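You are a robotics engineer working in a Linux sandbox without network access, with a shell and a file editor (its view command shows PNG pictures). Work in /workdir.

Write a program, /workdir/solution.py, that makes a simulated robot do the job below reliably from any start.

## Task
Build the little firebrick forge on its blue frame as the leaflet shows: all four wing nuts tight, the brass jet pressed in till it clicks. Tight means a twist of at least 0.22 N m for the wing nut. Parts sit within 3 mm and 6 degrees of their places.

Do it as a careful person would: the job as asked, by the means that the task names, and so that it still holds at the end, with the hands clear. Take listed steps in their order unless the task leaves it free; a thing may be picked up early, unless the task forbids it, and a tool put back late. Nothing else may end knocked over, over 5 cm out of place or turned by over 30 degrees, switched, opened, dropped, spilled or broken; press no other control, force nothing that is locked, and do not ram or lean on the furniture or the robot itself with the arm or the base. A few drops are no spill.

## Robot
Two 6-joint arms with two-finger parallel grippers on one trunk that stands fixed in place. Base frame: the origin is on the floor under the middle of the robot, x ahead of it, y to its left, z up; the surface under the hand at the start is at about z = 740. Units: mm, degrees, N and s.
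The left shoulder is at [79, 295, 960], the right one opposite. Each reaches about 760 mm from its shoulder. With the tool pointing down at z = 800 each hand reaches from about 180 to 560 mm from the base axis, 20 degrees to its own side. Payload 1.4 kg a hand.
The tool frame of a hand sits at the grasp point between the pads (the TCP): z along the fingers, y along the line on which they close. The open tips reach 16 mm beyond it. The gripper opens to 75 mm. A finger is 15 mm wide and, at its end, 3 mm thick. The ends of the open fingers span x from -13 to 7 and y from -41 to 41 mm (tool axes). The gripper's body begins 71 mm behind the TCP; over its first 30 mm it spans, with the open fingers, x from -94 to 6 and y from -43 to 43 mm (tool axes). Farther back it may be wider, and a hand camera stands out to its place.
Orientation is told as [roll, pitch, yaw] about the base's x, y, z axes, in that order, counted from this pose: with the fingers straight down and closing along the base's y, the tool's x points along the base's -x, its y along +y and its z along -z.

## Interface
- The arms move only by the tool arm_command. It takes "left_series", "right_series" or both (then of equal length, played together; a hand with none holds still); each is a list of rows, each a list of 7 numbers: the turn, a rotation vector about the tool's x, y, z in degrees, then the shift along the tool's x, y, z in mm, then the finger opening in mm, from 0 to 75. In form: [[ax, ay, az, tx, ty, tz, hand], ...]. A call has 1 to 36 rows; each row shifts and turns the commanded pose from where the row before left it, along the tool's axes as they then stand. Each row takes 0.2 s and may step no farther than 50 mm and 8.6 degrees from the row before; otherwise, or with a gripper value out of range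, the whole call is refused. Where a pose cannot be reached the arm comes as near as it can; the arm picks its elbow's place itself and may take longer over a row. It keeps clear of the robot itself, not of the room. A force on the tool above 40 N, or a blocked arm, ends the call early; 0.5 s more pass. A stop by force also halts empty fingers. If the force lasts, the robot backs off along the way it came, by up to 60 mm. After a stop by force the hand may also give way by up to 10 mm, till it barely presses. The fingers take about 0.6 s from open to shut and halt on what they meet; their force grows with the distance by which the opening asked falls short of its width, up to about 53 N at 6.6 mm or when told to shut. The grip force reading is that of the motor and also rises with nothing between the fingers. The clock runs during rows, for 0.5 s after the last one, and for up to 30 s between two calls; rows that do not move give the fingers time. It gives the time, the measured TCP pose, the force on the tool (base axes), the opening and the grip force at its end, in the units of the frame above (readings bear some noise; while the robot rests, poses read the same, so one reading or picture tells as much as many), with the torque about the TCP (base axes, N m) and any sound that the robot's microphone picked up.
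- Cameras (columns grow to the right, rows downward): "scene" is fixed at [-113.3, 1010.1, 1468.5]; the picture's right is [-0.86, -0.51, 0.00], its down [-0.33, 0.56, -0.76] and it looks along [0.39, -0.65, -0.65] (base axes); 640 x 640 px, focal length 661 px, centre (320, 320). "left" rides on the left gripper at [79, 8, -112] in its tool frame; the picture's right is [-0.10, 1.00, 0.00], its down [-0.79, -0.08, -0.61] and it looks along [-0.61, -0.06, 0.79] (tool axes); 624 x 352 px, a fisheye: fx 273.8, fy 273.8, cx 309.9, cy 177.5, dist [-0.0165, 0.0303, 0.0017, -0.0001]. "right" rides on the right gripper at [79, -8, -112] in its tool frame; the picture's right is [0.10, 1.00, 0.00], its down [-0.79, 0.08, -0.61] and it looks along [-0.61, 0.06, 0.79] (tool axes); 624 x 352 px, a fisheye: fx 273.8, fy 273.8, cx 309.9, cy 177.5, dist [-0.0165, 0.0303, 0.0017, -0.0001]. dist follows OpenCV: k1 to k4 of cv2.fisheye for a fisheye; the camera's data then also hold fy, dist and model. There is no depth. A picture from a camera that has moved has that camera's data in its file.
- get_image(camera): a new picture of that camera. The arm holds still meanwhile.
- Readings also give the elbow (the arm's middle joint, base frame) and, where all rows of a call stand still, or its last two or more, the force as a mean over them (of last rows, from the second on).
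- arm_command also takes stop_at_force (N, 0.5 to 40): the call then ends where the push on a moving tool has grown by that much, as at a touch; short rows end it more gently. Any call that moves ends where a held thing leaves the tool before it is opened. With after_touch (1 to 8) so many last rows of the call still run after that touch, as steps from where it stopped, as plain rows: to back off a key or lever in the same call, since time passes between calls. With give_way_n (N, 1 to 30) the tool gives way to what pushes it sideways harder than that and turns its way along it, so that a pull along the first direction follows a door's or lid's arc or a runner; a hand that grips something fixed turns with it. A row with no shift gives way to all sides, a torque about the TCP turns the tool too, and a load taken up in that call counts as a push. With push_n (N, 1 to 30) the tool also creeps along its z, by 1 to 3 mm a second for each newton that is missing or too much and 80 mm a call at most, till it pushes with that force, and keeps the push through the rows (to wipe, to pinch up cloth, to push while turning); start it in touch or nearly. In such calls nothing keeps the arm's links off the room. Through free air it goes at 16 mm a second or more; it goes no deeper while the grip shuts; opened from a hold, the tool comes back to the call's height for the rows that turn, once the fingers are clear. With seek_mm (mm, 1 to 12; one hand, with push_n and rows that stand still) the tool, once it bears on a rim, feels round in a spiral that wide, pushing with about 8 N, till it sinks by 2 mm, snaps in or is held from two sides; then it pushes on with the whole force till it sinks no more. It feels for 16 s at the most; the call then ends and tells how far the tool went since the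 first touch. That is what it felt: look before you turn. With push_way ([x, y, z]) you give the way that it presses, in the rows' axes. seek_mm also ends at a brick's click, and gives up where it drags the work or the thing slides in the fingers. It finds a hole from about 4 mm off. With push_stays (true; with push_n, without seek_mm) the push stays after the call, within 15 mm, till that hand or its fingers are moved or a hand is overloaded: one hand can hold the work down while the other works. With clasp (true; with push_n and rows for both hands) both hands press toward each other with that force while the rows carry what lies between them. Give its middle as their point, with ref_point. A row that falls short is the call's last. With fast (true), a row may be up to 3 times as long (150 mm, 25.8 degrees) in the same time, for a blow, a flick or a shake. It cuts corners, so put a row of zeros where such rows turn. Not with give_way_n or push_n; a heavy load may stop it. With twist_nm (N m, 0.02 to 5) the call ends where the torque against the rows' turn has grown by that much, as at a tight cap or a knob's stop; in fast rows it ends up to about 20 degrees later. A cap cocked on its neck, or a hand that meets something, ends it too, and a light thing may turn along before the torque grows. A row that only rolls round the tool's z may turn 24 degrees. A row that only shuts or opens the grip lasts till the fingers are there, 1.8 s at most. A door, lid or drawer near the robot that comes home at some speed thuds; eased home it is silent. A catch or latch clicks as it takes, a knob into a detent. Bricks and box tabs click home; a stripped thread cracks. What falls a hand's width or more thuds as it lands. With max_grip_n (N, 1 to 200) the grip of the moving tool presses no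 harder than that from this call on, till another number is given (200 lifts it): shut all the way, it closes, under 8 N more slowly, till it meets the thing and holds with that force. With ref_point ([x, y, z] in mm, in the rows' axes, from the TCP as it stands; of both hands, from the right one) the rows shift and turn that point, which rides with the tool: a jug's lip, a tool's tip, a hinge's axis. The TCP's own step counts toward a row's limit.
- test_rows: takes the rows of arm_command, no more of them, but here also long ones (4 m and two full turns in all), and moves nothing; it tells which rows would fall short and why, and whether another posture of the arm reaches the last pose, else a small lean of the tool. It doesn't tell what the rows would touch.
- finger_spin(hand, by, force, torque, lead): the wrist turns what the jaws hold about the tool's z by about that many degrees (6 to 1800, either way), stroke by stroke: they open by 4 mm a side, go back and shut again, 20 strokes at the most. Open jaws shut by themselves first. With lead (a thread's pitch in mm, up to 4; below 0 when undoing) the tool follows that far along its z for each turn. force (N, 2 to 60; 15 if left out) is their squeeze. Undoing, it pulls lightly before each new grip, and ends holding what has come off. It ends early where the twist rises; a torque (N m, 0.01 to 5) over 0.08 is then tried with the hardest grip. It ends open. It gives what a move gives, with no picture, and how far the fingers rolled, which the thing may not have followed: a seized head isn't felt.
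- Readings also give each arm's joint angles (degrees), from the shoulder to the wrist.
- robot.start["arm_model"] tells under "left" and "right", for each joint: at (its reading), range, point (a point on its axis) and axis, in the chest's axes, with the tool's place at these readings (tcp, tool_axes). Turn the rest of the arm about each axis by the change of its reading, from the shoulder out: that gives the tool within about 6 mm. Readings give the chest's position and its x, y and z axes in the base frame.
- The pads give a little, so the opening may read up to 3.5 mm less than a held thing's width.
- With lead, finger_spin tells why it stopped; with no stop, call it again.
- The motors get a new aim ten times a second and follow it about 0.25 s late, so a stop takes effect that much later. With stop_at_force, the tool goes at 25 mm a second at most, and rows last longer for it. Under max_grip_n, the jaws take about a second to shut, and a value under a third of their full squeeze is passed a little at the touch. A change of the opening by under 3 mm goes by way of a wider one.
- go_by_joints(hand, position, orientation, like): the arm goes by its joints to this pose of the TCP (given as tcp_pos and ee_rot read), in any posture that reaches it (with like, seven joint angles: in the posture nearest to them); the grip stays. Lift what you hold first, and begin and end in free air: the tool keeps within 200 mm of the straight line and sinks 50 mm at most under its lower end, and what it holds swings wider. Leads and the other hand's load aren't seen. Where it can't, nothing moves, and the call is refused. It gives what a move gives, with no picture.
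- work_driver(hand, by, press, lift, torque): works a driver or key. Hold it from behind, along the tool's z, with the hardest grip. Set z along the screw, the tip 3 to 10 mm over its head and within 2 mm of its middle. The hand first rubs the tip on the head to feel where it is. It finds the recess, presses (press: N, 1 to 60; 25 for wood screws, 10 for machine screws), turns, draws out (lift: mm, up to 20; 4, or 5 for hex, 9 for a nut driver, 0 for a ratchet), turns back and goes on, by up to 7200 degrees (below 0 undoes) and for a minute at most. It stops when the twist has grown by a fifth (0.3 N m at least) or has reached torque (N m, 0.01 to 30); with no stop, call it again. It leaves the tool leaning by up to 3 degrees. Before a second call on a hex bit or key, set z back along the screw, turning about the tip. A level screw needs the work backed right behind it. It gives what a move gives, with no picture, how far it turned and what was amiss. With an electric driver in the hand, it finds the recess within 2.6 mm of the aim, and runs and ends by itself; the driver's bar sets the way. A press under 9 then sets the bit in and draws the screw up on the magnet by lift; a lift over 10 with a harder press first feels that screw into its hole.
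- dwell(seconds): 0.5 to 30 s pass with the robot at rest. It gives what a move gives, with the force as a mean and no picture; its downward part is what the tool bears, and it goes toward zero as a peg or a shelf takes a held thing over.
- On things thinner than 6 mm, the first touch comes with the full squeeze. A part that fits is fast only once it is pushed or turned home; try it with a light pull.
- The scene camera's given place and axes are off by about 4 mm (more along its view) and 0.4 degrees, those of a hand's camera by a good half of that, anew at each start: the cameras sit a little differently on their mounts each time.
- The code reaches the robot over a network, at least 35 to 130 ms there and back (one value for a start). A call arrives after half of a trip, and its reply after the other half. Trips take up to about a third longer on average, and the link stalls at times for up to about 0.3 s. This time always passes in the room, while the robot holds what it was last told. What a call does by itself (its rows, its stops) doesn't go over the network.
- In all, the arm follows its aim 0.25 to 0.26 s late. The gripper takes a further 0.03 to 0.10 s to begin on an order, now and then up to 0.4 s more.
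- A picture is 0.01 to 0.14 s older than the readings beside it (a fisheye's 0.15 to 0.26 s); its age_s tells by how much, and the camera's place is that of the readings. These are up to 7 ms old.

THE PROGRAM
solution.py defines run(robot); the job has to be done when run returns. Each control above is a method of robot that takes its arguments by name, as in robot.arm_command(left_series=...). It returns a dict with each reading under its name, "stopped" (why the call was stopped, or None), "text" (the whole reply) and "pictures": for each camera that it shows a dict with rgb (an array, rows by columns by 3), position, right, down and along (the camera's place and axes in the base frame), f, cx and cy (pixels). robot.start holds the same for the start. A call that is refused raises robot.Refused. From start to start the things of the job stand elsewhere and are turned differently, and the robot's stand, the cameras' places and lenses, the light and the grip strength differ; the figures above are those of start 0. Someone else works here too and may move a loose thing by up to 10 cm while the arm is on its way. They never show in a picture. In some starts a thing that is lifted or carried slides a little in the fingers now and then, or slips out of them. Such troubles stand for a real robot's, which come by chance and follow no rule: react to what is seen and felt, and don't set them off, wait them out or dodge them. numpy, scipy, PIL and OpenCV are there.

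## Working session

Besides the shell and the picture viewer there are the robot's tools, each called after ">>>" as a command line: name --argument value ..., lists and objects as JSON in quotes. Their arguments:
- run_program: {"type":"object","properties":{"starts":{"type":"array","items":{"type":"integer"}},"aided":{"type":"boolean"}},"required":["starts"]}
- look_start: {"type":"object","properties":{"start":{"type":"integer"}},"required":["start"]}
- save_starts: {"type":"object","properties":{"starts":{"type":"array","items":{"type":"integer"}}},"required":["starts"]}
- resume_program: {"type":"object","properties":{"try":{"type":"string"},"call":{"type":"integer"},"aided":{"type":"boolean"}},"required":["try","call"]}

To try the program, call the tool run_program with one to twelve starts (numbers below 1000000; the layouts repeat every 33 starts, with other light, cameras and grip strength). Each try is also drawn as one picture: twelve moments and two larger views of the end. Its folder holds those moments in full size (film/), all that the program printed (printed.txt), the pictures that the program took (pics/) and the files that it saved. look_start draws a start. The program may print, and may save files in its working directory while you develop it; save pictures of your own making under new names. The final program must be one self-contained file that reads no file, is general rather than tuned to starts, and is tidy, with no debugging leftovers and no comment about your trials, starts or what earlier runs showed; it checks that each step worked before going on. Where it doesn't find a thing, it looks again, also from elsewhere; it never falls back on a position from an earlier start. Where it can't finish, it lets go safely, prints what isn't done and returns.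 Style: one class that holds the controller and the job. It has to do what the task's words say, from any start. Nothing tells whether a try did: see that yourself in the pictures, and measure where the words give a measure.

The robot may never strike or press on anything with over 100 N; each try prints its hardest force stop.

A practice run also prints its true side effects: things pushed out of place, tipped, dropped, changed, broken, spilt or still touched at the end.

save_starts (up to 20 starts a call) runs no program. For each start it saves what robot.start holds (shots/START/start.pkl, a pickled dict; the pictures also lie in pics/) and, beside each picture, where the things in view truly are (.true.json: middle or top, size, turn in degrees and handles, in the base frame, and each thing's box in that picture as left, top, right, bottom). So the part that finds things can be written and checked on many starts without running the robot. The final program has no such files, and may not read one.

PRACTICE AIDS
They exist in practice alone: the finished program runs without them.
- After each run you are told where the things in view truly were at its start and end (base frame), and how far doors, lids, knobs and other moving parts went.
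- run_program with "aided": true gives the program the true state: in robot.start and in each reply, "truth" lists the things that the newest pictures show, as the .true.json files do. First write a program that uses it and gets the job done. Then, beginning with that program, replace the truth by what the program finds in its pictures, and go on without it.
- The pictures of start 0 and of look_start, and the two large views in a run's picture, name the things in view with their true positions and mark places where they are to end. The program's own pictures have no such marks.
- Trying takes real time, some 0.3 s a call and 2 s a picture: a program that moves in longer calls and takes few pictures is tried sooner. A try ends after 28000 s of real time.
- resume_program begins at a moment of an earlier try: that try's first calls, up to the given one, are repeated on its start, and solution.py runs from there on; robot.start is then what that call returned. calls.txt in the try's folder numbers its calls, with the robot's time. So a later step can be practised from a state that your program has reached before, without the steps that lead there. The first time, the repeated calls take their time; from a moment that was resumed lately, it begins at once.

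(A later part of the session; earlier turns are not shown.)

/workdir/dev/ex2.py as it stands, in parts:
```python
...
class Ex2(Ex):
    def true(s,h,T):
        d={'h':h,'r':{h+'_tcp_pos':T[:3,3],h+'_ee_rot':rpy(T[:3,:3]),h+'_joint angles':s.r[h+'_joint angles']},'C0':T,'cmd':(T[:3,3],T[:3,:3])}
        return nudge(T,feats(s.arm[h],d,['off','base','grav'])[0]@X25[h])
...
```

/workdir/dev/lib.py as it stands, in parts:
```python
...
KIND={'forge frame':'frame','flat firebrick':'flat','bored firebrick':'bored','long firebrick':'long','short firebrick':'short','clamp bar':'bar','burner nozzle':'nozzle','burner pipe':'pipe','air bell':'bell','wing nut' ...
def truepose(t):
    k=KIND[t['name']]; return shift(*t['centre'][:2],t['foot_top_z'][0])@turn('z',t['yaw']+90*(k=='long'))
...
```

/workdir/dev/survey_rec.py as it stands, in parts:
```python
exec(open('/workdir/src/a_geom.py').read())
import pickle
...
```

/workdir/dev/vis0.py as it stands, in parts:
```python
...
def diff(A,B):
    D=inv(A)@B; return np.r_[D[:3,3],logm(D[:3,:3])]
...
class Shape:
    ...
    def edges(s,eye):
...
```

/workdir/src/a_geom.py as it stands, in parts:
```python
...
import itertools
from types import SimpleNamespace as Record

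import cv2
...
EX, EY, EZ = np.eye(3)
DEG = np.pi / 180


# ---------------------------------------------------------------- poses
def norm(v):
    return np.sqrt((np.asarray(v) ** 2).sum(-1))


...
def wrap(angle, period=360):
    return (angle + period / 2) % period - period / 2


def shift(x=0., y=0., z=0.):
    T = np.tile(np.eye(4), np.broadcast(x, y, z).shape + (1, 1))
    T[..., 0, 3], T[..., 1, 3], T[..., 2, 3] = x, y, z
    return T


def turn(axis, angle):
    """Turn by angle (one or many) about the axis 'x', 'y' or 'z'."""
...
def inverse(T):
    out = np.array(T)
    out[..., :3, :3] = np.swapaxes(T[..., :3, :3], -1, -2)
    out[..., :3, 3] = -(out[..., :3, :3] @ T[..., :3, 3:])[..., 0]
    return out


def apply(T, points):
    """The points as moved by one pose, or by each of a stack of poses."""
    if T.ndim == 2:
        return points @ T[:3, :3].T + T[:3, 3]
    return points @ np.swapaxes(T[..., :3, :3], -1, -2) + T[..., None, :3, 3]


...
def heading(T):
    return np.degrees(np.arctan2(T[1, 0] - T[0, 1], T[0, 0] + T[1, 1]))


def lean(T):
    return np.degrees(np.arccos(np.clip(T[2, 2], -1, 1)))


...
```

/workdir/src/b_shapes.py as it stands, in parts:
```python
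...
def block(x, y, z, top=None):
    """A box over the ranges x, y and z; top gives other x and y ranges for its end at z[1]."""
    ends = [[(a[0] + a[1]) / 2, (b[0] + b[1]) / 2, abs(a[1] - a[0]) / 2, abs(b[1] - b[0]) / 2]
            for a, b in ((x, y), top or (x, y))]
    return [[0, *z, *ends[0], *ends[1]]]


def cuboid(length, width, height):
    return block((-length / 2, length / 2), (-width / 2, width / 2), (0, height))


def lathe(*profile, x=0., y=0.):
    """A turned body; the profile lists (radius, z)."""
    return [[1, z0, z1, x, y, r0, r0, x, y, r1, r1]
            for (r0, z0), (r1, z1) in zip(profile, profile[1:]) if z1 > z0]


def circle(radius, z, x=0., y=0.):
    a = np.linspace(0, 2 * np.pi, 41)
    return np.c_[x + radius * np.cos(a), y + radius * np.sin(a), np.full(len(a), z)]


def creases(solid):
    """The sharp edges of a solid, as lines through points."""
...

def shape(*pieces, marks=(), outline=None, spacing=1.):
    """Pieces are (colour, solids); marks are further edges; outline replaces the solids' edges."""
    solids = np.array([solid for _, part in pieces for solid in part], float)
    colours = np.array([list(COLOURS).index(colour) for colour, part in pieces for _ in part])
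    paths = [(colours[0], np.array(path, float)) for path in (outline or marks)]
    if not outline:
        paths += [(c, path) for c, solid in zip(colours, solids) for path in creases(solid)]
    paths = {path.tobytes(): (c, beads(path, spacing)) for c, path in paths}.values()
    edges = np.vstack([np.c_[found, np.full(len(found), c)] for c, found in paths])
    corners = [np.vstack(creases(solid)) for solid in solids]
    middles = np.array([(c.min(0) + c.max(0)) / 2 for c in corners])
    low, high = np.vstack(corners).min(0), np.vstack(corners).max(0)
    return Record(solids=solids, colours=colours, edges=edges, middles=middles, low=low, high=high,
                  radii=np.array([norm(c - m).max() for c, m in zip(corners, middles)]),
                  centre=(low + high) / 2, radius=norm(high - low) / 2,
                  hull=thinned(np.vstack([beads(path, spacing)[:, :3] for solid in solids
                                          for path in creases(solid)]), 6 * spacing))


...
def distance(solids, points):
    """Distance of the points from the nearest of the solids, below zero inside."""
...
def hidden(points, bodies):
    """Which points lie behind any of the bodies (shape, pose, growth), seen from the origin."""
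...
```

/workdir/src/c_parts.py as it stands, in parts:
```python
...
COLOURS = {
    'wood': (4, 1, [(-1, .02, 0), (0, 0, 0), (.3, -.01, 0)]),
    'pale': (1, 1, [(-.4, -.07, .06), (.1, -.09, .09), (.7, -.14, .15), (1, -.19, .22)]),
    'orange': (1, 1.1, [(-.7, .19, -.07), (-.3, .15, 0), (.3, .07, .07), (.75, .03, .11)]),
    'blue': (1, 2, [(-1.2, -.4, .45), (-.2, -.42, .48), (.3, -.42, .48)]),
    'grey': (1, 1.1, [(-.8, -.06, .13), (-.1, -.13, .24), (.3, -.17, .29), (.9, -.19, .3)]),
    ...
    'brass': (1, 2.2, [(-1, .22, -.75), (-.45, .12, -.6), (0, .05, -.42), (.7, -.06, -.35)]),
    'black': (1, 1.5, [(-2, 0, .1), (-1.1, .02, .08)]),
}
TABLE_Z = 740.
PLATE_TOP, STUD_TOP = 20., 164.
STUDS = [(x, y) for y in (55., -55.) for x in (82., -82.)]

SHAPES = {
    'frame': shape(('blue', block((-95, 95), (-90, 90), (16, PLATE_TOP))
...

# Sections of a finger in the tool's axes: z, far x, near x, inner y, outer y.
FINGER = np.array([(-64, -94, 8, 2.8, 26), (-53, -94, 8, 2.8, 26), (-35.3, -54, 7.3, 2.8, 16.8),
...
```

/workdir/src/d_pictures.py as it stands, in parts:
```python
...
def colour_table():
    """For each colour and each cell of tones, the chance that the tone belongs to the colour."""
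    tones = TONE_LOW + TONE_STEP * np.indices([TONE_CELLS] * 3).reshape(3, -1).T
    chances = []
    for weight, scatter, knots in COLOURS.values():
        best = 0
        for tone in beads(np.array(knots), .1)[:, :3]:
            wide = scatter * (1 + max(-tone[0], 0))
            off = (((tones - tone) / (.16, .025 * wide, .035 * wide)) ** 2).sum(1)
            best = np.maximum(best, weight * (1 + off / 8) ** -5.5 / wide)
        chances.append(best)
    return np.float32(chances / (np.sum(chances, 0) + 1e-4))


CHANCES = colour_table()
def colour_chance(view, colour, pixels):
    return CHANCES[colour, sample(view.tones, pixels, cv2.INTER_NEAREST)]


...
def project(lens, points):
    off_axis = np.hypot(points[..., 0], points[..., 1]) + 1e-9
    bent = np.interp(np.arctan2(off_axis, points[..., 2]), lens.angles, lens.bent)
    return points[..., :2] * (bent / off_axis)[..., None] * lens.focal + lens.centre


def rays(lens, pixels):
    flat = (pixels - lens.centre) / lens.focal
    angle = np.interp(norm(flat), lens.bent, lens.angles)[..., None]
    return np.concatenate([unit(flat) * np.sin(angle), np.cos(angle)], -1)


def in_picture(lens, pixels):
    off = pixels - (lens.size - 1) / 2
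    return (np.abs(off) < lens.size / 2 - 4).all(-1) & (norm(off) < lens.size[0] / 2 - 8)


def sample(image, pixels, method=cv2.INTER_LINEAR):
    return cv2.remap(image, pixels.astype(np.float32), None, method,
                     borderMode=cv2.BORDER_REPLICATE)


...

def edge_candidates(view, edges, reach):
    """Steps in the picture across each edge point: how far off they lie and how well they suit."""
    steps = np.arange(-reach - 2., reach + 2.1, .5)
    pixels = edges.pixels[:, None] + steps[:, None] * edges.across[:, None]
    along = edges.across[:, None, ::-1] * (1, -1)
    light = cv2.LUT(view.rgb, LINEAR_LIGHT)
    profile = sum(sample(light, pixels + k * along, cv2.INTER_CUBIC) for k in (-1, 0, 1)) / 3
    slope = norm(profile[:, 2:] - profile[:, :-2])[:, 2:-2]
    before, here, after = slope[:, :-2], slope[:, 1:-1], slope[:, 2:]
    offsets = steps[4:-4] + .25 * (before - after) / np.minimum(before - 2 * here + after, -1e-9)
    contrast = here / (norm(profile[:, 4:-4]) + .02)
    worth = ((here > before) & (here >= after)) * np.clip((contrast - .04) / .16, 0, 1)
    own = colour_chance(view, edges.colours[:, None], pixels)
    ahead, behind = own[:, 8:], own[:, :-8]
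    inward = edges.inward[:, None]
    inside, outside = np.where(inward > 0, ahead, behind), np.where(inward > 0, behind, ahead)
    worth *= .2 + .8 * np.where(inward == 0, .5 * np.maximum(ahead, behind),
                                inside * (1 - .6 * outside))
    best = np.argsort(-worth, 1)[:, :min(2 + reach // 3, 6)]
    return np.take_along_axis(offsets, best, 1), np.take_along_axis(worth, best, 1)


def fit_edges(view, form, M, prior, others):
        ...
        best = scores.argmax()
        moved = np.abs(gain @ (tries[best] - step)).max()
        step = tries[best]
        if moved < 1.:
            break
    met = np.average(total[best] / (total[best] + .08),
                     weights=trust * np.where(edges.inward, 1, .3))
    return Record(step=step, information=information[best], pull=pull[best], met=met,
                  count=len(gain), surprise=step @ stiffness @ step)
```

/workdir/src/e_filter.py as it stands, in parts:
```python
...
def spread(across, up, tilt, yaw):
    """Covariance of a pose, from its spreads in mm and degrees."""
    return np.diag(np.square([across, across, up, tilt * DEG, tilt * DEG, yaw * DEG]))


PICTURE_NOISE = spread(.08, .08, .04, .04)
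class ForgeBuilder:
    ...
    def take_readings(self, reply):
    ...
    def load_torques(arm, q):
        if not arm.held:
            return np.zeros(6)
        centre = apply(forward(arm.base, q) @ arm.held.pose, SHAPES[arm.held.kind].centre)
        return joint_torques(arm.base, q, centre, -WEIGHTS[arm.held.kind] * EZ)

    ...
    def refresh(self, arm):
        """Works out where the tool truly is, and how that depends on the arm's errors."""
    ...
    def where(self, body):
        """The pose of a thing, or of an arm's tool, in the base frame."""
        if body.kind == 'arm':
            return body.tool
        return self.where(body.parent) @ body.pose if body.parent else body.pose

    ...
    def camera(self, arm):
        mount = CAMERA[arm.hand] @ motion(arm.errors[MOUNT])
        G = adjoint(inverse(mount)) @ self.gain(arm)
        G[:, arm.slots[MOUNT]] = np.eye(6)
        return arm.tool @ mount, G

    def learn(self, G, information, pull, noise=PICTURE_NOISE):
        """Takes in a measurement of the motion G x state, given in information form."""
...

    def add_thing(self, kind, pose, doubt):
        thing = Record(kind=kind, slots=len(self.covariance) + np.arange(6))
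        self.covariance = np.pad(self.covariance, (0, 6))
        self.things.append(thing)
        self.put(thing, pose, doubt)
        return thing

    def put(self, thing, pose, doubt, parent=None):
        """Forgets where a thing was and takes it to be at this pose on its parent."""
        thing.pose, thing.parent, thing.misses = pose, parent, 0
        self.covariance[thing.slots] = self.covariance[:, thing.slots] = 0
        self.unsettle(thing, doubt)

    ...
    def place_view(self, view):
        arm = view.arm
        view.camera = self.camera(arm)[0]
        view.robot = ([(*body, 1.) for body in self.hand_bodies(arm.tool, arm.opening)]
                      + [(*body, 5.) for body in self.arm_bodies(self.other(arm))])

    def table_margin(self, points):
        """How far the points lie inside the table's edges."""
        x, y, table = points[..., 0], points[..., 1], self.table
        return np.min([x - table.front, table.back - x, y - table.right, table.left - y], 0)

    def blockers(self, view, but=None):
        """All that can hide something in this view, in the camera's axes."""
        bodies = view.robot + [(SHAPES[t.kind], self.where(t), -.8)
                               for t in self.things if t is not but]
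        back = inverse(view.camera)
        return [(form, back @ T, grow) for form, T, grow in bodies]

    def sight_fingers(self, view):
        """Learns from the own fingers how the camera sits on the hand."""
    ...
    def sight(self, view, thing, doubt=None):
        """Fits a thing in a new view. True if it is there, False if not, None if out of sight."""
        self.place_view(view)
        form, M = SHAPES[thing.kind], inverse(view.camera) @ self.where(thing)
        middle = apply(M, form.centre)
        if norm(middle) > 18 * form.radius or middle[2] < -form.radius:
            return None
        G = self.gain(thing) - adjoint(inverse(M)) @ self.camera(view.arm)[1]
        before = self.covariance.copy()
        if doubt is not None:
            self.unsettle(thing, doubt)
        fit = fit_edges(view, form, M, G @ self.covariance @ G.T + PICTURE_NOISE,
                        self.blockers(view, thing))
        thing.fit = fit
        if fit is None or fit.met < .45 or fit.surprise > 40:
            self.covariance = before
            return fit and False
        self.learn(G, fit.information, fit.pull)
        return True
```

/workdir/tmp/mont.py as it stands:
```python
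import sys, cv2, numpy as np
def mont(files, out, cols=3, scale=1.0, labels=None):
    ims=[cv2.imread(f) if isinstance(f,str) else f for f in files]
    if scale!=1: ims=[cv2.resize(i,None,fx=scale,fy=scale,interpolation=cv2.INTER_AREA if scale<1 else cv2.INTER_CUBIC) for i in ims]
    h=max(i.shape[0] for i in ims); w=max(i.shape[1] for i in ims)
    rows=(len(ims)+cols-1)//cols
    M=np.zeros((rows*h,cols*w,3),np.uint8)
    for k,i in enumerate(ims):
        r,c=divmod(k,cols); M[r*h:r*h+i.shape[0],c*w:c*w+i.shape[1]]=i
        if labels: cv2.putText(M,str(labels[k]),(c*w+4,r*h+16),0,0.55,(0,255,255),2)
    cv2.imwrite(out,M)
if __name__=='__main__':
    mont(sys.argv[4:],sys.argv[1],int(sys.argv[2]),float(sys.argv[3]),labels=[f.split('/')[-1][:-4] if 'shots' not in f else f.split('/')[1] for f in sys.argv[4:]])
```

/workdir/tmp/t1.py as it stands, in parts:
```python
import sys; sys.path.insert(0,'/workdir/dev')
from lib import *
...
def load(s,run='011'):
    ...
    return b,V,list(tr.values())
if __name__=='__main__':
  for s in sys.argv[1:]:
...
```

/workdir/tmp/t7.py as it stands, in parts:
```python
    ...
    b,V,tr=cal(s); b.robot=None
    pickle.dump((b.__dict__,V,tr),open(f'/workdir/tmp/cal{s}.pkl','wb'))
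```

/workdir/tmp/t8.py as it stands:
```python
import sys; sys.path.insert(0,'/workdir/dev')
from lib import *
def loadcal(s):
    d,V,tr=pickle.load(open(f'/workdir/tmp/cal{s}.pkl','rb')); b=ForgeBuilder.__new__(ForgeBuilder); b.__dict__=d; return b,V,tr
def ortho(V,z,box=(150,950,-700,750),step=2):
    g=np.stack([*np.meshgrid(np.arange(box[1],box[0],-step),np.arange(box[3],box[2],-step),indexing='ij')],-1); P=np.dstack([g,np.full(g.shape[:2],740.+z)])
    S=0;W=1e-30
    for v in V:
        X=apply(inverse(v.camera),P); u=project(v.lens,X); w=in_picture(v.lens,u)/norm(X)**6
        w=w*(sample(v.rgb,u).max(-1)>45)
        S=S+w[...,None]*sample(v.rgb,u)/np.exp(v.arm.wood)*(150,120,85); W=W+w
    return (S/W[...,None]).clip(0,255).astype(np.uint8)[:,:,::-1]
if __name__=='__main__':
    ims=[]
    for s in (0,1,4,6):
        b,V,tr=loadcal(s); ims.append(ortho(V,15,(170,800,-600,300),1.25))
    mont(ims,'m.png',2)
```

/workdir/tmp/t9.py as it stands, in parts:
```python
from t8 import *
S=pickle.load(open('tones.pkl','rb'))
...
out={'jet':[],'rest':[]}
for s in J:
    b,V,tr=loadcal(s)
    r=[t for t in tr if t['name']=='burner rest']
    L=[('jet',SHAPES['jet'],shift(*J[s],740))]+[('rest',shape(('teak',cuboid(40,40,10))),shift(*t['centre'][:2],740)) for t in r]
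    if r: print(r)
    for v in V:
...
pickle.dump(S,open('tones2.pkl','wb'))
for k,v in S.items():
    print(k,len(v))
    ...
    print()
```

View /workdir/tmp/m.png

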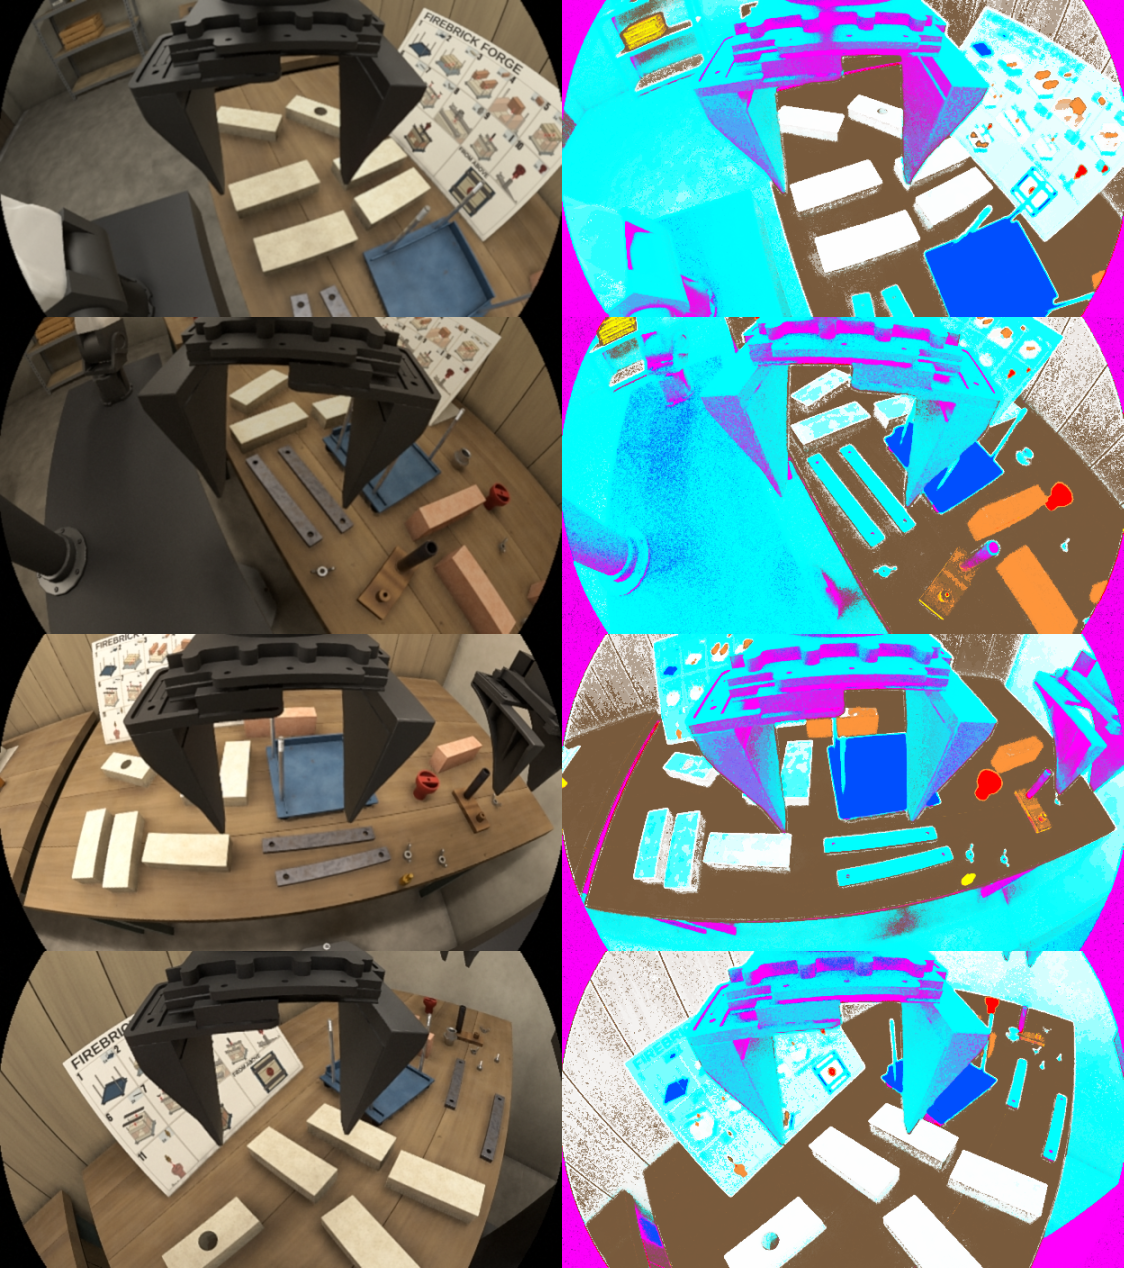

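```bash
cd /workdir; python - <<'E'
p='src/c_parts.py'; s=open(p).read()
s=s.replace("(.1, -.09, .09), (.7, -.14, .15), (1, -.19, .22)]),","(.1, -.09, .09), (.9, -.16, .18), (.6, -.19, .25)]),")
s=s.replace("[(-2, 0, .1), (-1.1, .02, .08)]","[(-2, 0, .1), (-1.2, .02, .08), (-.75, -.08, .2)]")
open(p,'w').write(s)
p='src/d_pictures.py'; s=open(p).read()
s=s.replace("    return np.float32(chances / (np.sum(chances, 0) + 1e-4))\n","""    rivals = np.full((len(COLOURS),) * 2, .1)
    rivals[0] = rivals[:, 0] = rivals[np.diag_indices(len(COLOURS))] = 1
    return np.float32(chances / (rivals @ chances + 1e-4))
""")
s+='''

# ---------------------------------------------------------------- charts of the table

CELL = 3.


def grid(xs, ys):
    return np.dstack(np.meshgrid(np.arange(*xs, CELL), np.arange(*ys, CELL), TABLE_Z,
                                 indexing='ij'))


def uncovered(view, bodies):
    """A mask, of a quarter of the picture's size, of what these bodies leave in sight."""
    pixels = np.mgrid[:view.lens.size[0]:4, :view.lens.size[1]:4].T
    covered = hidden(3000 * rays(view.lens, pixels.reshape(-1, 2)), bodies)
    return np.float32(in_picture(view.lens, pixels) & ~covered.reshape(pixels.shape[:2]))


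def chart(views, colour, points):
    """How well the colour shows at these points in all views, the near ones counting most."""
    total, weights = 0, 1e-3
    for view in views:
        local = apply(inverse(view.camera), points)
        pixels = project(view.lens, local)
        weight = sample(view.free, pixels / 4) * (400 / norm(local)) ** 3
        total = total + weight * (colour_chance(view, colour, pixels) - .3)
        weights = weights + weight
    return np.float32(total / weights + .3)


def match(views, form, stance, points):
    """For each point on the table, how well a shape in this stance fits there, and its turn."""
    hull = apply(stance, form.hull)
    span = CELL * (norm(hull[:, :2]).max() // CELL + 4)
    around = grid((-span, span + 1), (-span, span + 1)) * (1, 1, 0)
    heights = form.heights if lean(stance) < 1 else hull[:, 2].max() * np.array([.3, .7])
    charts = [chart(views, form.colours[0], points + z * EZ) for z in heights]
    period = form.period if lean(stance) < 1 else 360
    best, yaws = np.full(points.shape[:2], -1.), np.zeros(points.shape[:2])
    for yaw in np.arange(0, period or 1, min(900 / span, 20)):
        kernels = []
        for z in heights:
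            gap = distance(form.solids, apply(inverse(turn('z', yaw) @ stance), around + z * EZ))
            kernels.append([np.clip(.5 - gap / CELL, 0, 1), np.abs(gap - 7) < 4])
        kernels = np.float32(kernels) / np.sum(kernels, (0, 2, 3), keepdims=True)
        score = sum(cv2.filter2D(c, -1, inside - .7 * ring) for c, (inside, ring)
                    in zip(charts, kernels))
        yaws[score > best], best = yaw, np.maximum(best, score)
    return best, yaws


def end_of_wood(places, share):
    """Where the wood ends on the way along these places."""
    gone = np.convolve(share < .25, np.ones(4), 'valid') == 4
    return places[gone.argmax() if gone.any() else -1]
'''
open(p,'w').write(s)
p='src/b_shapes.py'; s=open(p).read()
s=s.replace('''def shape(*pieces, marks=(), outline=None, spacing=1.):
    """Pieces are (colour, solids); marks are further edges; outline replaces the solids' edges."""''','''def shape(*pieces, marks=(), outline=None, spacing=1., **facts):
    """Pieces are (colour, solids); marks are further edges; outline replaces the solids' edges."""''')
s=s.replace("for path in creases(solid)]), 6 * spacing))","for path in creases(solid)]), 6 * spacing), **facts)")
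open(p,'w').write(s)
E
cat > tmp/t11.py <<'E'
from t8 import *
import glob
b=None;V=[]
for f in sorted(glob.glob('/workdir/runs/005_start25/snap*.pkl'))[:2]:
    d=pickle.load(open(f,'rb')); print({k:(type(v).__name__, list(v)[:8] if isinstance(v,dict) else '') for k,v in d.items()})
print(glob.glob('/workdir/runs/006_start25/*.pkl').__len__())
E
cd tmp; python t11.py; grep -n "def snap" -A6 ../dev/ex.py
```

```text
{'h': ('str', ''), 'tag': ('str', ''), 'r': ('dict', ['stopped', 'text', 'time', 'left_tcp_pos', 'left_ee_rot', 'left_ft_force', 'left_mean force', 'left_torque']), 'g': ('dict', ['stopped', 'text', 'taken', 'truth', 'pictures']), 'cmd': ('tuple', '')}
{'h': ('str', ''), 'tag': ('str', ''), 'r': ('dict', ['stopped', 'text', 'time', 'left_tcp_pos', 'left_ee_rot', 'left_ft_force', 'left_mean force', 'left_torque']), 'g': ('dict', ['stopped', 'text', 'taken', 'truth', 'pictures']), 'cmd': ('tuple', '')}
4
34:    def snap(s,h,tag=''):
35-        r=s.robot.get_image(camera=h); s.n+=1
36-        pickle.dump({'h':h,'tag':tag,'r':{k:v for k,v in s.r.items() if k!='pictures'},'g':r,'cmd':s.cmd.get(h)},open(f'snap{s.n:03d}.pkl','wb'))
37-        return r
38-    def bearing(s,h,p): return np.degrees(np.arctan2(p[1]-s.arm[h].pt[0][1],p[0]-s.arm[h].pt[0][0]))
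```

```bash
cd /workdir/tmp; python - <<'E'
s=open('t9.py').read()
s=s.replace("r=[t for t in tr if t['name']=='burner rest']","r=[{'centre':{0:(279,-149),1:(387,-364),4:(345,-191),6:(276,-304)}[s]}]").replace("if r: print(r)","").replace("for k,v in S.items():","for k,v in [('rest',S['rest'])]:")
exec(s)
E
grep -h -A12 '"burner rest"' ../shots/*/pics/*.true.json | head -0; python - <<'E'
import json,glob
seen={}
for f in sorted(glob.glob('/workdir/shots/*/**/*.true.json',recursive=True)):
    d=json.load(open(f)); d=d if isinstance(d,list) else d.get('things',d)
    for t in d:
        seen.setdefault(t['name'],[]).append(t)
for k,v in seen.items(): print(k,len(v),{a:b for a,b in v[0].items() if a not in('name','box')})
print([t['yaw'] for t in seen.get('burner rest',[])])
E
```

```text
forge frame 99 {'centre': [450.0, 185.0, 822.0], 'size': [190.0, 180.0, 164.0], 'yaw': -97.0, 'tilt': 0, 'foot_top_z': [740.0, 904.0]}
flat firebrick 495 {'centre': [299.0, 342.0, 756.0], 'size': [150.0, 55.0, 32.0], 'yaw': -4.0, 'tilt': 0, 'foot_top_z': [740.0, 772.0]}
bored firebrick 99 {'centre': [455.0, 597.0, 756.0], 'size': [150.0, 55.0, 32.0], 'yaw': -53.0, 'tilt': 0, 'foot_top_z': [740.0, 772.0]}
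long firebrick 198 {'centre': [470.0, 5.0, 768.0], 'size': [38.0, 165.0, 57.0], 'yaw': -91.0, 'tilt': 0, 'foot_top_z': [740.0, 797.0]}
clamp bar 198 {'centre': [237.0, 178.0, 745.0], 'size': [194.0, 25.0, 10.0], 'yaw': -102.0, 'tilt': 0, 'foot_top_z': [740.0, 750.0]}
short firebrick 99 {'centre': [666.0, 16.0, 768.0], 'size': [70.0, 38.0, 56.0], 'yaw': 56.0, 'tilt': 0, 'foot_top_z': [740.0, 796.0]}
burner nozzle 99 {'centre': [234.0, -286.0, 763.0], 'size': [39.0, 39.0, 46.0], 'yaw': 97.0, 'tilt': 0, 'foot_top_z': [740.0, 786.0]}
burner pipe 99 {'centre': [311.0, -144.0, 796.0], 'size': [21.0, 21.0, 85.0], 'yaw': -88.0, 'tilt': 0, 'foot_top_z': [754.0, 839.0]}
air bell 99 {'centre': [275.0, -69.0, 765.0], 'size': [46.0, 46.0, 50.0], 'yaw': -64.0, 'tilt': 0, 'foot_top_z': [740.0, 790.0]}
wing nut 99 {'centre': [513.0, 49.0, 749.0], 'size': [37.0, 15.0, 17.0], 'yaw': -1.0, 'tilt': 0, 'foot_top_z': [740.0, 757.0]}
[]Traceback (most recent call last):
  File "<stdin>", line 3, in <module>
  File "<string>", line 8, in <module>
  File "/workdir/src/b_shapes.py", line 51, in shape
    colours = np.array([list(COLOURS).index(colour) for colour, part in pieces for _ in part])
                        ~~~~~~~~~~~~~~~~~~~^^^^^^^^
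ValueError: 'teak' is not in list
```

```bash
cd /workdir/tmp; python - <<'E'
s=open('t9.py').read().replace("'teak'","'wood'")
s=s.replace("r=[t for t in tr if t['name']=='burner rest']","r=[{'centre':{0:(279,-149),1:(387,-364),4:(345,-191),6:(276,-304)}[s]}]").replace("if r: print(r)","").replace("for k,v in S.items():","for k,v in [('rest',S['rest'])]:")
exec(s)
import cv2
ims=[]
for f,x,y,r in (('044',347,117,22),('046',357,96,22),('051',344,120,22),('020',432,47,24),('022',458,50,26),('053',345,147,22),('027',315,95,50),('020',315,80,55),('046',152,100,60),('051',308,80,30),('006',314,114,38),('010',317,90,45)):
    im=cv2.imread(f'/workdir/runs/005_start25/pics/{f}_right.png'); ims.append(cv2.resize(im[y-r:y+r,x-r:x+r],(250,250),interpolation=cv2.INTER_CUBIC)[::-1,::-1])
mont(ims,'m.png',6)
E
```

```text
rest 17408
    [-0.45  0.1  -0.09] [0.02 0.05]    [-0.25  0.08 -0.06] [0.02 0.05]    [-0.06  0.07 -0.03] [0.02 0.04]    [ 0.07  0.06 -0.03] [0.02 0.03]    [ 0.18  0.05 -0.04] [0.02 0.04]
```

View /workdir/tmp/m.png

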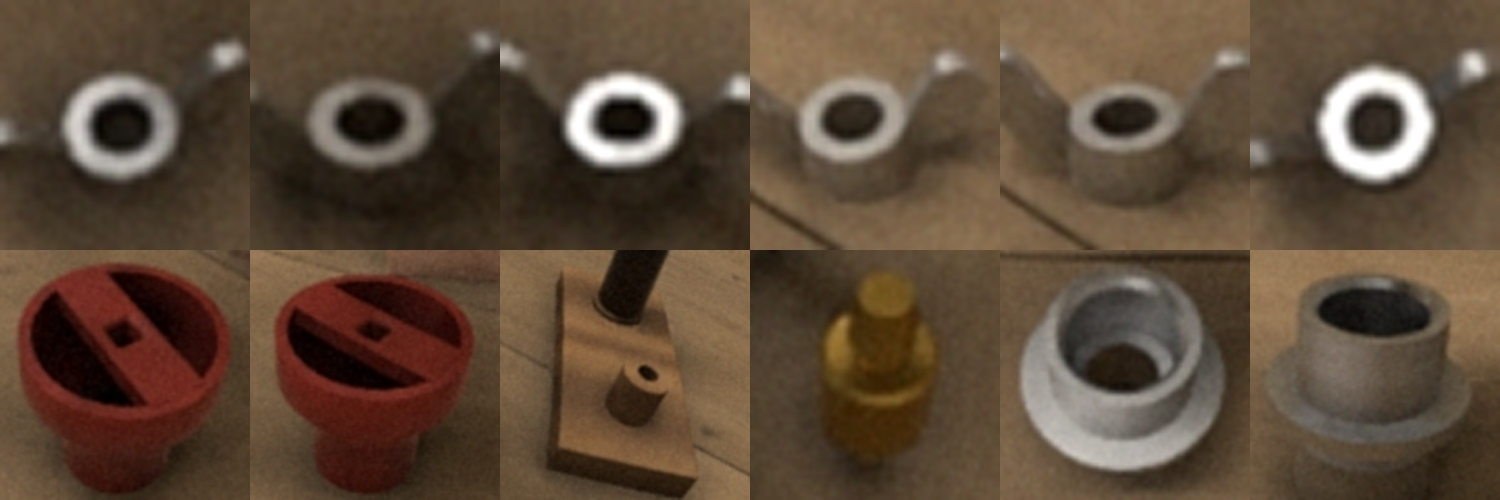

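```bash
cd /workdir; python - <<'E'
p='src/c_parts.py'; s=open(p).read()
s=s.replace("    'black': (1,","    'teak': (2, 1, [(-.6, .11, -.1), (-.1, .07, -.04), (.2, .06, -.04)]),\n    'black': (1,")
a=s.index("SHAPES = {"); b=s.index("# Sections of a finger")
s=s[:a]+'''# period: the turn after which a shape looks the same; heights: where its colour is looked for.
SHAPES = {
    'frame': shape(('blue', block((-95, 95), (-90, 90), (16, PLATE_TOP))
                    + block((76, 79), (-85, 85), (PLATE_TOP, 27))
                    + block((-79, -76), (-85, 85), (PLATE_TOP, 27))
                    + block((-77, 77), (84.2, 87), (PLATE_TOP, 39))),
                   ('grey', [lathe((4, PLATE_TOP), (4, STUD_TOP), x=x, y=y)[0] for x, y in STUDS]),
                   spacing=2., period=360, heights=(18, 35), weight=16),
    'leaflet': shape(('pale', block((0, 230), (-213, 213), (0, 235), top=((228, 230), (-213, 213)))),
                     outline=[[(0, -213, 0), (228, -213, 235), (228, 213, 235), (0, 213, 0),
                               (0, -213, 0)]], spacing=4., period=360, heights=(15, 120)),
    'flat': shape(('pale', cuboid(150, 55, 32)),
                  spacing=1.5, period=180, heights=(10, 30), weight=1.6),
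    'bored': shape(('pale', cuboid(150, 55, 32)), marks=[circle(15.6, 32)],
                   spacing=1.5, period=180, heights=(10, 30), weight=1.5),
    'long': shape(('orange', cuboid(165, 38, 57)),
                  spacing=1.5, period=180, heights=(8, 54), weight=2.1),
    'short': shape(('orange', cuboid(70, 38, 56)),
                   spacing=1.5, period=180, heights=(8, 53), weight=.9),
    'bar': shape(('grey', cuboid(194, 25, 10)), marks=[circle(5, 10, 82), circle(5, 10, -82)],
                 spacing=1.5, period=180, heights=(7,), weight=3.6),
    'bell': shape(('red', lathe((15, 0), (15, 20), (24.5, 35), (24.5, 50))),
                  marks=[circle(22, 50)], period=0, heights=(10, 46), weight=.5),
    'nozzle': shape(('grey', lathe((15, 0), (15, 25), (20, 25), (20, 28.4), (14, 28.4), (14, 46))),
                    marks=[circle(11.1, 46)], period=0, heights=(10, 27, 43), weight=1.),
    'pipe': shape(('black', lathe((10.5, 0), (10.5, 85))), marks=[circle(7.5, 85)],
                  period=0, heights=(8, 42, 77), weight=1.),
    'rest': shape(('teak', cuboid(110, 50, 14) + lathe((8, 14), (8, 30), x=-30)
                   + lathe((7, 14), (7, 30), x=30)), period=360, heights=(10, 26)),
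    'jet': shape(('brass', lathe((3, 0), (3, 13.5), (7.3, 13.5), (7.3, 29), (3.7, 29), (3.7, 44))),
                 spacing=.7, period=0, heights=(6, 21, 38), weight=.3),
    'nut': shape(('grey', lathe((7, 0), (7, 9))
                  + block((6, 10), (-1.6, 1.6), (3, 16), top=((13, 18), (-1.6, 1.6)))
                  + block((-10, -6), (-1.6, 1.6), (3, 16), top=((-18, -13), (-1.6, 1.6)))),
                 marks=[circle(4, 9)], spacing=.7, period=180, heights=(7.5, 14.5), weight=.15),
}
COUNTS = {kind: {'flat': 5, 'long': 2, 'bar': 2, 'nut': 4}.get(kind, 1) for kind in SHAPES}

'''+s[b:]
open(p,'w').write(s)

p='src/e_filter.py'; s=open(p).read()
s=s.replace("-WEIGHTS[arm.held.kind] * EZ","-SHAPES[arm.held.kind].weight * EZ")
s=s.replace('''    def add_thing(self, kind, pose, doubt):
        thing = Record(kind=kind, slots=len(self.covariance) + np.arange(6))
        self.covariance = np.pad(self.covariance, (0, 6))
        self.things.append(thing)
''','''    def add_thing(self, kind, pose, doubt):
        taken = [thing.slots[0] for thing in self.things]
        first = next(k for k in itertools.count(60, 6) if k not in taken)
        thing = Record(kind=kind, slots=first + np.arange(6), fitted=False)
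        self.covariance = np.pad(self.covariance, (0, max(first + 6 - len(self.covariance), 0)))
        self.things.append(thing)
''')
open(p,'w').write(s)
p='src/a_geom.py'; s=open(p).read()
s=s.replace("from types import SimpleNamespace as Record\n","from types import SimpleNamespace\n").replace("DEG = np.pi / 180\n","DEG = np.pi / 180\nRecord = type('Record', (SimpleNamespace,), dict(__eq__=object.__eq__, __hash__=object.__hash__))\n")
open(p,'w').write(s)
E
cat > src/f_find.py <<'E'

    # ------------------------------------------------------------ finding

    def of_kind(self, *kinds):
        return [thing for thing in self.things if thing.kind in kinds]

    def remember(self):
        return (self.covariance.copy(), [arm.errors.copy() for arm in self.arms],
                {thing: thing.pose for thing in self.things})

    def recall(self, memory):
        covariance, errors, poses = memory
        self.covariance, self.things = covariance.copy(), list(poses)
        for thing in poses:
            thing.pose = poses[thing]
        for arm, kept in zip(self.arms, errors):
            arm.errors = kept.copy()
            self.refresh(arm)

    def revisit(self, views):
        """Goes through earlier views, with the arms in the filter as they stood for each."""
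        now = Record(reply=self.reply, aims=[arm.aim for arm in self.arms])
        for view in [*views, now]:
            for arm, aim in zip(self.arms, view.aims):
                arm.aim = aim
            self.take_readings(view.reply)
            if view is not now:
                yield view
                self.place_view(view)

    def sight_all(self, view, skip=()):
        """Fits everything in the view, the things that show largest first."""
        def smallness(thing):
            return norm(self.where(thing)[:3, 3] - view.camera[:3, 3]) / SHAPES[thing.kind].radius
        for thing in sorted(self.things, key=smallness):
            if thing not in skip:
                self.sight(view, thing)

    def confirm(self, thing, poses, views):
        """Tries the thing at each of the poses and keeps the one that the views bear out best."""
        before, best, enough = self.remember(), None, .5
        middle = apply(poses[0], SHAPES[thing.kind].centre)
        views = sorted((view for view in views if in_picture(
            view.lens, project(view.lens, apply(inverse(view.camera), middle)))),
            key=lambda view: norm(view.camera[:3, 3] - middle))[:7]
        for pose in poses:
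            self.put(thing, pose, spread(5, .05, .03, 250 / SHAPES[thing.kind].radius + 2))
            fits = [self.sight(view, thing) for view in self.revisit(views)]
            met = (sum(fit.met * fit.count for fit in fits if fit and fit.good)
                   / (sum(fit.count for fit in fits if fit) + 1))
            self.trace('confirm', thing.kind, pose[:2, 3], '%.2f' % met)
            if met > enough:
                best, enough = self.remember(), met
            self.recall(before)
        self.recall(best or before)
        return best is not None

    def mask(self, views, but=None):
        for view in views:
            view.free = uncovered(view, [(form, T, grow + 3)
                                         for form, T, grow in self.blockers(view, but)])

    def candidates(self, kind, views, points, stance):
        """Poses at which a thing of this kind seems to be, the likeliest first."""
        form = SHAPES[kind]
        score, yaws = match(views, form, stance, points)
        score[self.table_margin(points) < 8] = 0
        while score.max() > .22:
            k = np.unravel_index(score.argmax(), score.shape)
            pose = shift(*points[k]) @ turn('z', yaws[k]) @ stance
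            self.trace('candidate', kind, pose[:2, 3], yaws[k], '%.2f' % score.max())
            yield pose
            level = points + (apply(pose, form.centre)[2] - TABLE_Z) * EZ
            score[distance(form.solids, apply(inverse(pose), level)) < 18] = 0

    def whole_table(self):
        return grid((self.table.front - 30, self.table.back),
                    (self.table.right, self.table.left + 30))

    def find_frame(self):
        """Finds the frame with each arm in turn, which takes the worst errors out of both."""
        frame = self.add_thing('frame', np.eye(4), 0 * PICTURE_NOISE)
        points, blue = grid((150, 850), (-400, 500)), list(COLOURS).index('blue')
        for arm in self.arms:
            views = sorted((view for view in self.views if view.arm is arm),
                           key=lambda view: -(CHANCES[blue, view.tones] > .97).sum())
            self.mask(views, frame)
            for count in (1, 2, 4):
                score, yaws = match(views[:count], SHAPES['frame'], np.eye(4), points)
                k = np.unravel_index(score.argmax(), score.shape)
                poses = shift(*points[k]) @ turn('z', yaws[k] + np.arange(0, 360, 90))
                if self.confirm(frame, poses, views[:1]):
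                    break
            else:
                self.things.remove(frame)
                return False
            self.confirm(frame, frame.pose @ turn('z', np.arange(0, 360, 90)), views[:5])
        for view in self.revisit(self.views):
            self.sight(view, frame)
        return True

    def find_table(self):
        points = grid((100, 1000), (-850, 900))
        self.mask(self.views)
        wood = chart(self.views, 0, points)
        xs, ys = points[:, 0, 0], points[0, :, 1]
        across = np.percentile(wood[:, np.abs(ys) < 450], 75, 1)
        along = np.percentile(wood[(xs > 300) & (xs < 650)], 75, 0)
        self.table = Record(front=end_of_wood(xs[xs < 450][::-1], across[xs < 450][::-1]),
                            back=end_of_wood(xs[xs > 450], across[xs > 450]),
                            right=end_of_wood(ys[ys < 0][::-1], along[ys < 0][::-1]),
                            left=end_of_wood(ys[ys > 0], along[ys > 0]))

    def is_bored(self, pose, views):
        spots = apply(pose, grid((-9, 10), (-9, 10)) * (1, 1, 0) + 32 * EZ)
        shades = []
        for view in views:
            local = apply(inverse(view.camera), np.vstack(
                [spots + along * pose[:3, 0] for along in (0, -35, 35)]))
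            pixels = project(view.lens, local)
            hole, *beside = sample(view.rgb, pixels).reshape(3, -1).mean(1)
            if sample(view.free, pixels / 4).min() > .5:
                shades.append(hole / np.mean(beside))
        return bool(shades) and np.median(shades) < .85

    def find(self, kind, views, points):
        """Looks in the views for the things of a kind whose places are not known."""
        kinds = ('flat', 'bored') if kind in ('flat', 'bored') else (kind,)
        missing = sum(COUNTS[k] for k in kinds) - len(self.of_kind(*kinds))
        if not missing:
            return
        self.mask(views)
        form = SHAPES[kind]
        stance = shift(*-form.centre[:2], 14 * (kind == 'pipe'))
        for pose in itertools.islice(self.candidates(kind, views, points, stance), missing + 4):
            name = kinds[len(kinds) > 1 and self.is_bored(pose, views)]
            if len(self.of_kind(name)) == COUNTS[name]:
                continue
            thing = self.add_thing(name, pose, 0 * PICTURE_NOISE)
            if not self.confirm(thing, [pose], views):
                self.things.remove(thing)
            if len(self.of_kind(*kinds)) == sum(COUNTS[k] for k in kinds):
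                break

    def trace(self, *words):
        print(*words)
E
python - <<'E'
p='/workdir/src/e_filter.py'; s=open(p).read()
a=s.index("        thing.fit = fit\n")
s=s[:a]+'''        if fit and fit.good:
            self.learn(G, fit.information, fit.pull)
        else:
            self.covariance = before
        return fit
'''
s=s.replace('"""Fits a thing in a new view. True if it is there, False if not, None if out of sight."""','"""Fits a thing in a view and learns from it. Gives the fit, or None if out of sight."""')
open(p,'w').write(s)
p='/workdir/src/d_pictures.py'; s=open(p).read()
s=s.replace("count=len(gain), surprise=step @ stiffness @ step)","count=len(gain), good=met > .45 and step @ stiffness @ step < 40)")
open(p,'w').write(s)
p='/workdir/src/f_find.py'; s=open(p).read()
s=s.replace("return bool(shades) and np.median(shades) < .85","return bool(shades and np.median(shades) < .85)")
open(p,'w').write(s)
E
cat > tmp/t12.py <<'E'
import sys; sys.path.insert(0,'/workdir/dev')
from lib import *
from t1 import load
def detect(s,quiet=True,run='011'):
    b,V,tr=load(s,run); b.views=V; T=[time.time()]
    if quiet: b.trace=lambda *a:0
    for v in b.revisit(V[:8]): b.sight_fingers(v)
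    print(s,b.find_frame(),end=' '); T+=[time.time()]
    b.find_table(); T+=[time.time()]
    for k in SHAPES:
        b.find(k,V,b.whole_table()); T+=[time.time()]
        if k in('flat','bar'):
            for v in b.revisit(V): b.sight_all(v)
    print(*b.table.__dict__.values(),np.diff(T).round(1),'missing',{k:COUNTS[k]-len(b.of_kind(k)) for k in SHAPES if COUNTS[k]!=len(b.of_kind(k))})
    o=[]
    for t in tr:
        P=truepose(t); c=b.of_kind(KIND[t['name']])
        if not c: continue
        m=min(c,key=lambda x:norm(x.pose[:3,3]-P[:3,3])); d=m.pose[:2,3]-P[:2,3]; per=SHAPES[m.kind].period
        dy=wrap(heading(m.pose)-heading(P),per) if per else 0
        if norm(d)>7 or abs(dy)>2.5 or m.kind=='frame': o.append(f'{m.kind} {d} {dy:.0f}')
    print('    ',*o)
    return b,V,tr
if __name__=='__main__':
    for s in sys.argv[1:]:
        b,V,tr=detect(s,len(sys.argv)>2); b.robot=None; b.__dict__.pop('trace',0)
        pickle.dump((b.__dict__,V,tr),open(f'/workdir/tmp/cal{s}.pkl','wb'))
E
cd tmp; python t12.py 0
```

```text
Traceback (most recent call last):
  File "/workdir/tmp/t12.py", line 2, in <module>
    from lib import *
  File "/workdir/dev/lib.py", line 5, in <module>
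    for f in sorted(glob.glob('/workdir/src/*.py')): exec(compile(open(f).read(),f,'exec'))
                                                          ~~~~~~~^^^^^^^^^^^^^^^^^^^^^^^^^
  File "/workdir/src/f_find.py", line 4
    def of_kind(self, *kinds):
IndentationError: unexpected indent
```

```bash
cd /workdir; python - <<'E'
p='dev/lib.py'; s=open(p).read()
s=s.replace("for f in sorted(glob.glob('/workdir/src/*.py')): exec(compile(open(f).read(),f,'exec'))","_src=''.join(open(f).read() for f in sorted(glob.glob('/workdir/src/*.py')))\nif not os.path.exists('/workdir/tmp/forge.py') or open('/workdir/tmp/forge.py').read()!=_src: open('/workdir/tmp/forge.py','w').write(_src)\nfrom forge import *")
open(p,'w').write(s)
p='src/a_geom.py'; s=open(p).read()
s=s.replace("Record = type('Record', (SimpleNamespace,), dict(__eq__=object.__eq__, __hash__=object.__hash__))\n","Record = type('Record', (SimpleNamespace,), dict(__eq__=object.__eq__, __hash__=object.__hash__))\n")
E
cd tmp; python t12.py 0
```

```text
confirm frame [450. 197.] 0.00
confirm frame [450. 197.] 0.80
confirm frame [450. 197.] 0.00
confirm frame [450. 197.] 0.72
confirm frame [453.36 191.87] 0.81
confirm frame [453.36 191.87] 0.09
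confirm frame [453.36 191.87] 0.72
confirm frame [453.36 191.87] 0.18
confirm frame [432. 149.] 0.78
confirm frame [432. 149.] 0.52
confirm frame [432. 149.] 0.59
confirm frame [432. 149.] 0.50
confirm frame [441.67 161.49] 0.82
confirm frame [441.67 161.49] 0.34
confirm frame [441.67 161.49] 0.76
confirm frame [441.67 161.49] 0.24
0 True candidate leaflet [573. 320.] 0.0 0.41
confirm leaflet [573. 320.] 0.03
candidate leaflet [908.3  392.92] 267.8571428571429 0.35
confirm leaflet [908.3  392.92] 0.05
candidate leaflet [552.89 305.7 ] 7.142857142857143 0.35
confirm leaflet [552.89 305.7 ] 0.00
candidate leaflet [660.45 410.43] 264.2857142857143 0.33
confirm leaflet [660.45 410.43] 0.13
candidate leaflet [541.77 271.4 ] 25.0 0.32
confirm leaflet [541.77 271.4 ] 0.00
candidate flat [673. 203.] 0.0 0.50
confirm flat [673. 203.] 0.41
candidate flat [ 469. -493.] 0.0 0.40
confirm flat [ 469. -493.] 0.00
candidate flat [766. 197.] 0.0 0.40
confirm flat [766. 197.] 0.17
candidate flat [610. 320.] 80.0 0.39
confirm flat [610. 320.] 0.00
candidate flat [901. 191.] 0.0 0.39
confirm flat [901. 191.] 0.22
candidate flat [658. 320.] 160.0 0.36
confirm flat [658. 320.] 0.10
candidate flat [ 904. -493.] 90.0 0.35
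confirm flat [ 904. -493.] 0.11
candidate flat [301. 320.] 0.0 0.35
confirm flat [301. 320.] 0.82
candidate flat [760. 245.] 90.0 0.34
confirm bored [760. 245.] 0.06
candidate flat [904. 314.] 0.0 0.33
confirm flat [904. 314.] 0.25
candidate bored [673. 200.] 0.0 0.50
confirm flat [673. 200.] 0.41
candidate bored [ 466. -490.] 0.0 0.42
confirm flat [ 466. -490.] 0.00
candidate bored [766. 194.] 0.0 0.40
confirm flat [766. 194.] 0.09
candidate bored [610. 320.] 80.0 0.39
confirm flat [610. 320.] 0.00
candidate bored [898. 188.] 0.0 0.38
confirm flat [898. 188.] 0.22
candidate bored [658. 317.] 160.0 0.35
confirm flat [658. 317.] 0.12
candidate bored [ 904. -493.] 90.0 0.35
confirm flat [ 904. -493.] 0.11
candidate bored [760. 242.] 90.0 0.34
confirm bored [760. 242.] 0.06
candidate bored [904. 314.] 0.0 0.33
confirm flat [904. 314.] 0.24
candidate long [466.  -7.] 178.125 0.66
confirm long [466.  -7.] 0.80
candidate long [ 655. -106.] 168.75 0.65
confirm long [ 655. -106.] 0.82
candidate short [664.   5.] 52.94117647058824 0.63
confirm short [664.   5.] 0.85
candidate bar [298. 161.] 91.66666666666667 0.95
confirm bar [298. 161.] 0.85
candidate bar [235. 176.] 75.0 0.89
confirm bar [235. 176.] 0.87
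candidate bell [268. -79.] 0.0 0.75
confirm bell [268. -79.] 0.82
candidate nozzle [ 223. -301.] 0.0 0.62
confirm nozzle [ 223. -301.] 0.71
candidate pipe [ 304. -157.] 0.0 0.58
confirm pipe [ 304. -157.] 0.82
candidate rest [ 274. -157.] 0.0 0.40
confirm rest [ 274. -157.] 0.76
candidate jet [340.  26.] 0.0 0.82
confirm jet [340.  26.] 0.82
candidate nut [220.  -1.] 100.0 0.75
confirm nut [220.  -1.] 0.84
candidate nut [508.  38.] 0.0 0.71
confirm nut [508.  38.] 0.00
candidate nut [ 370. -181.] 140.0 0.67
confirm nut [ 370. -181.] 0.00
candidate nut [ 532. -226.] 0.0 0.66
confirm nut [ 532. -226.] 0.00
candidate nut [247. 191.] 80.0 0.60
confirm nut [247. 191.] 0.00
candidate nut [220.  80.] 60.0 0.56
confirm nut [220.  80.] 0.60
candidate nut [307. 167.] 100.0 0.55
confirm nut [307. 167.] 0.52
candidate nut [ 214. -310.] 140.0 0.53
confirm nut [ 214. -310.] 0.67
172.0 913.0 -502.0 329.0 [4.7 0.6 0.  3.3 1.6 1.6 1.1 1.2 0.9 1.3 0.9 0.9 1.7 1.  1.7] missing {'leaflet': 1, 'flat': 4, 'bored': 1}
     frame [ -1.98 -10.42] -0 flat [-181.84  -12.7 ] -7 flat [   6.16 -116.7 ] -5 flat [-187.84  -97.7 ] -6 flat [   2.16 -301.7 ] 32 long [ -4.18 -10.58] -1 long [ -3.46 -13.72] -0 short [ -2.   -13.29] -1 nozzle [-10.17 -12.28] 0 pipe [ -6.29 -11.18] 0 bell [-6.48 -9.27] 0 nut [-206.49  117.39] -88
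```

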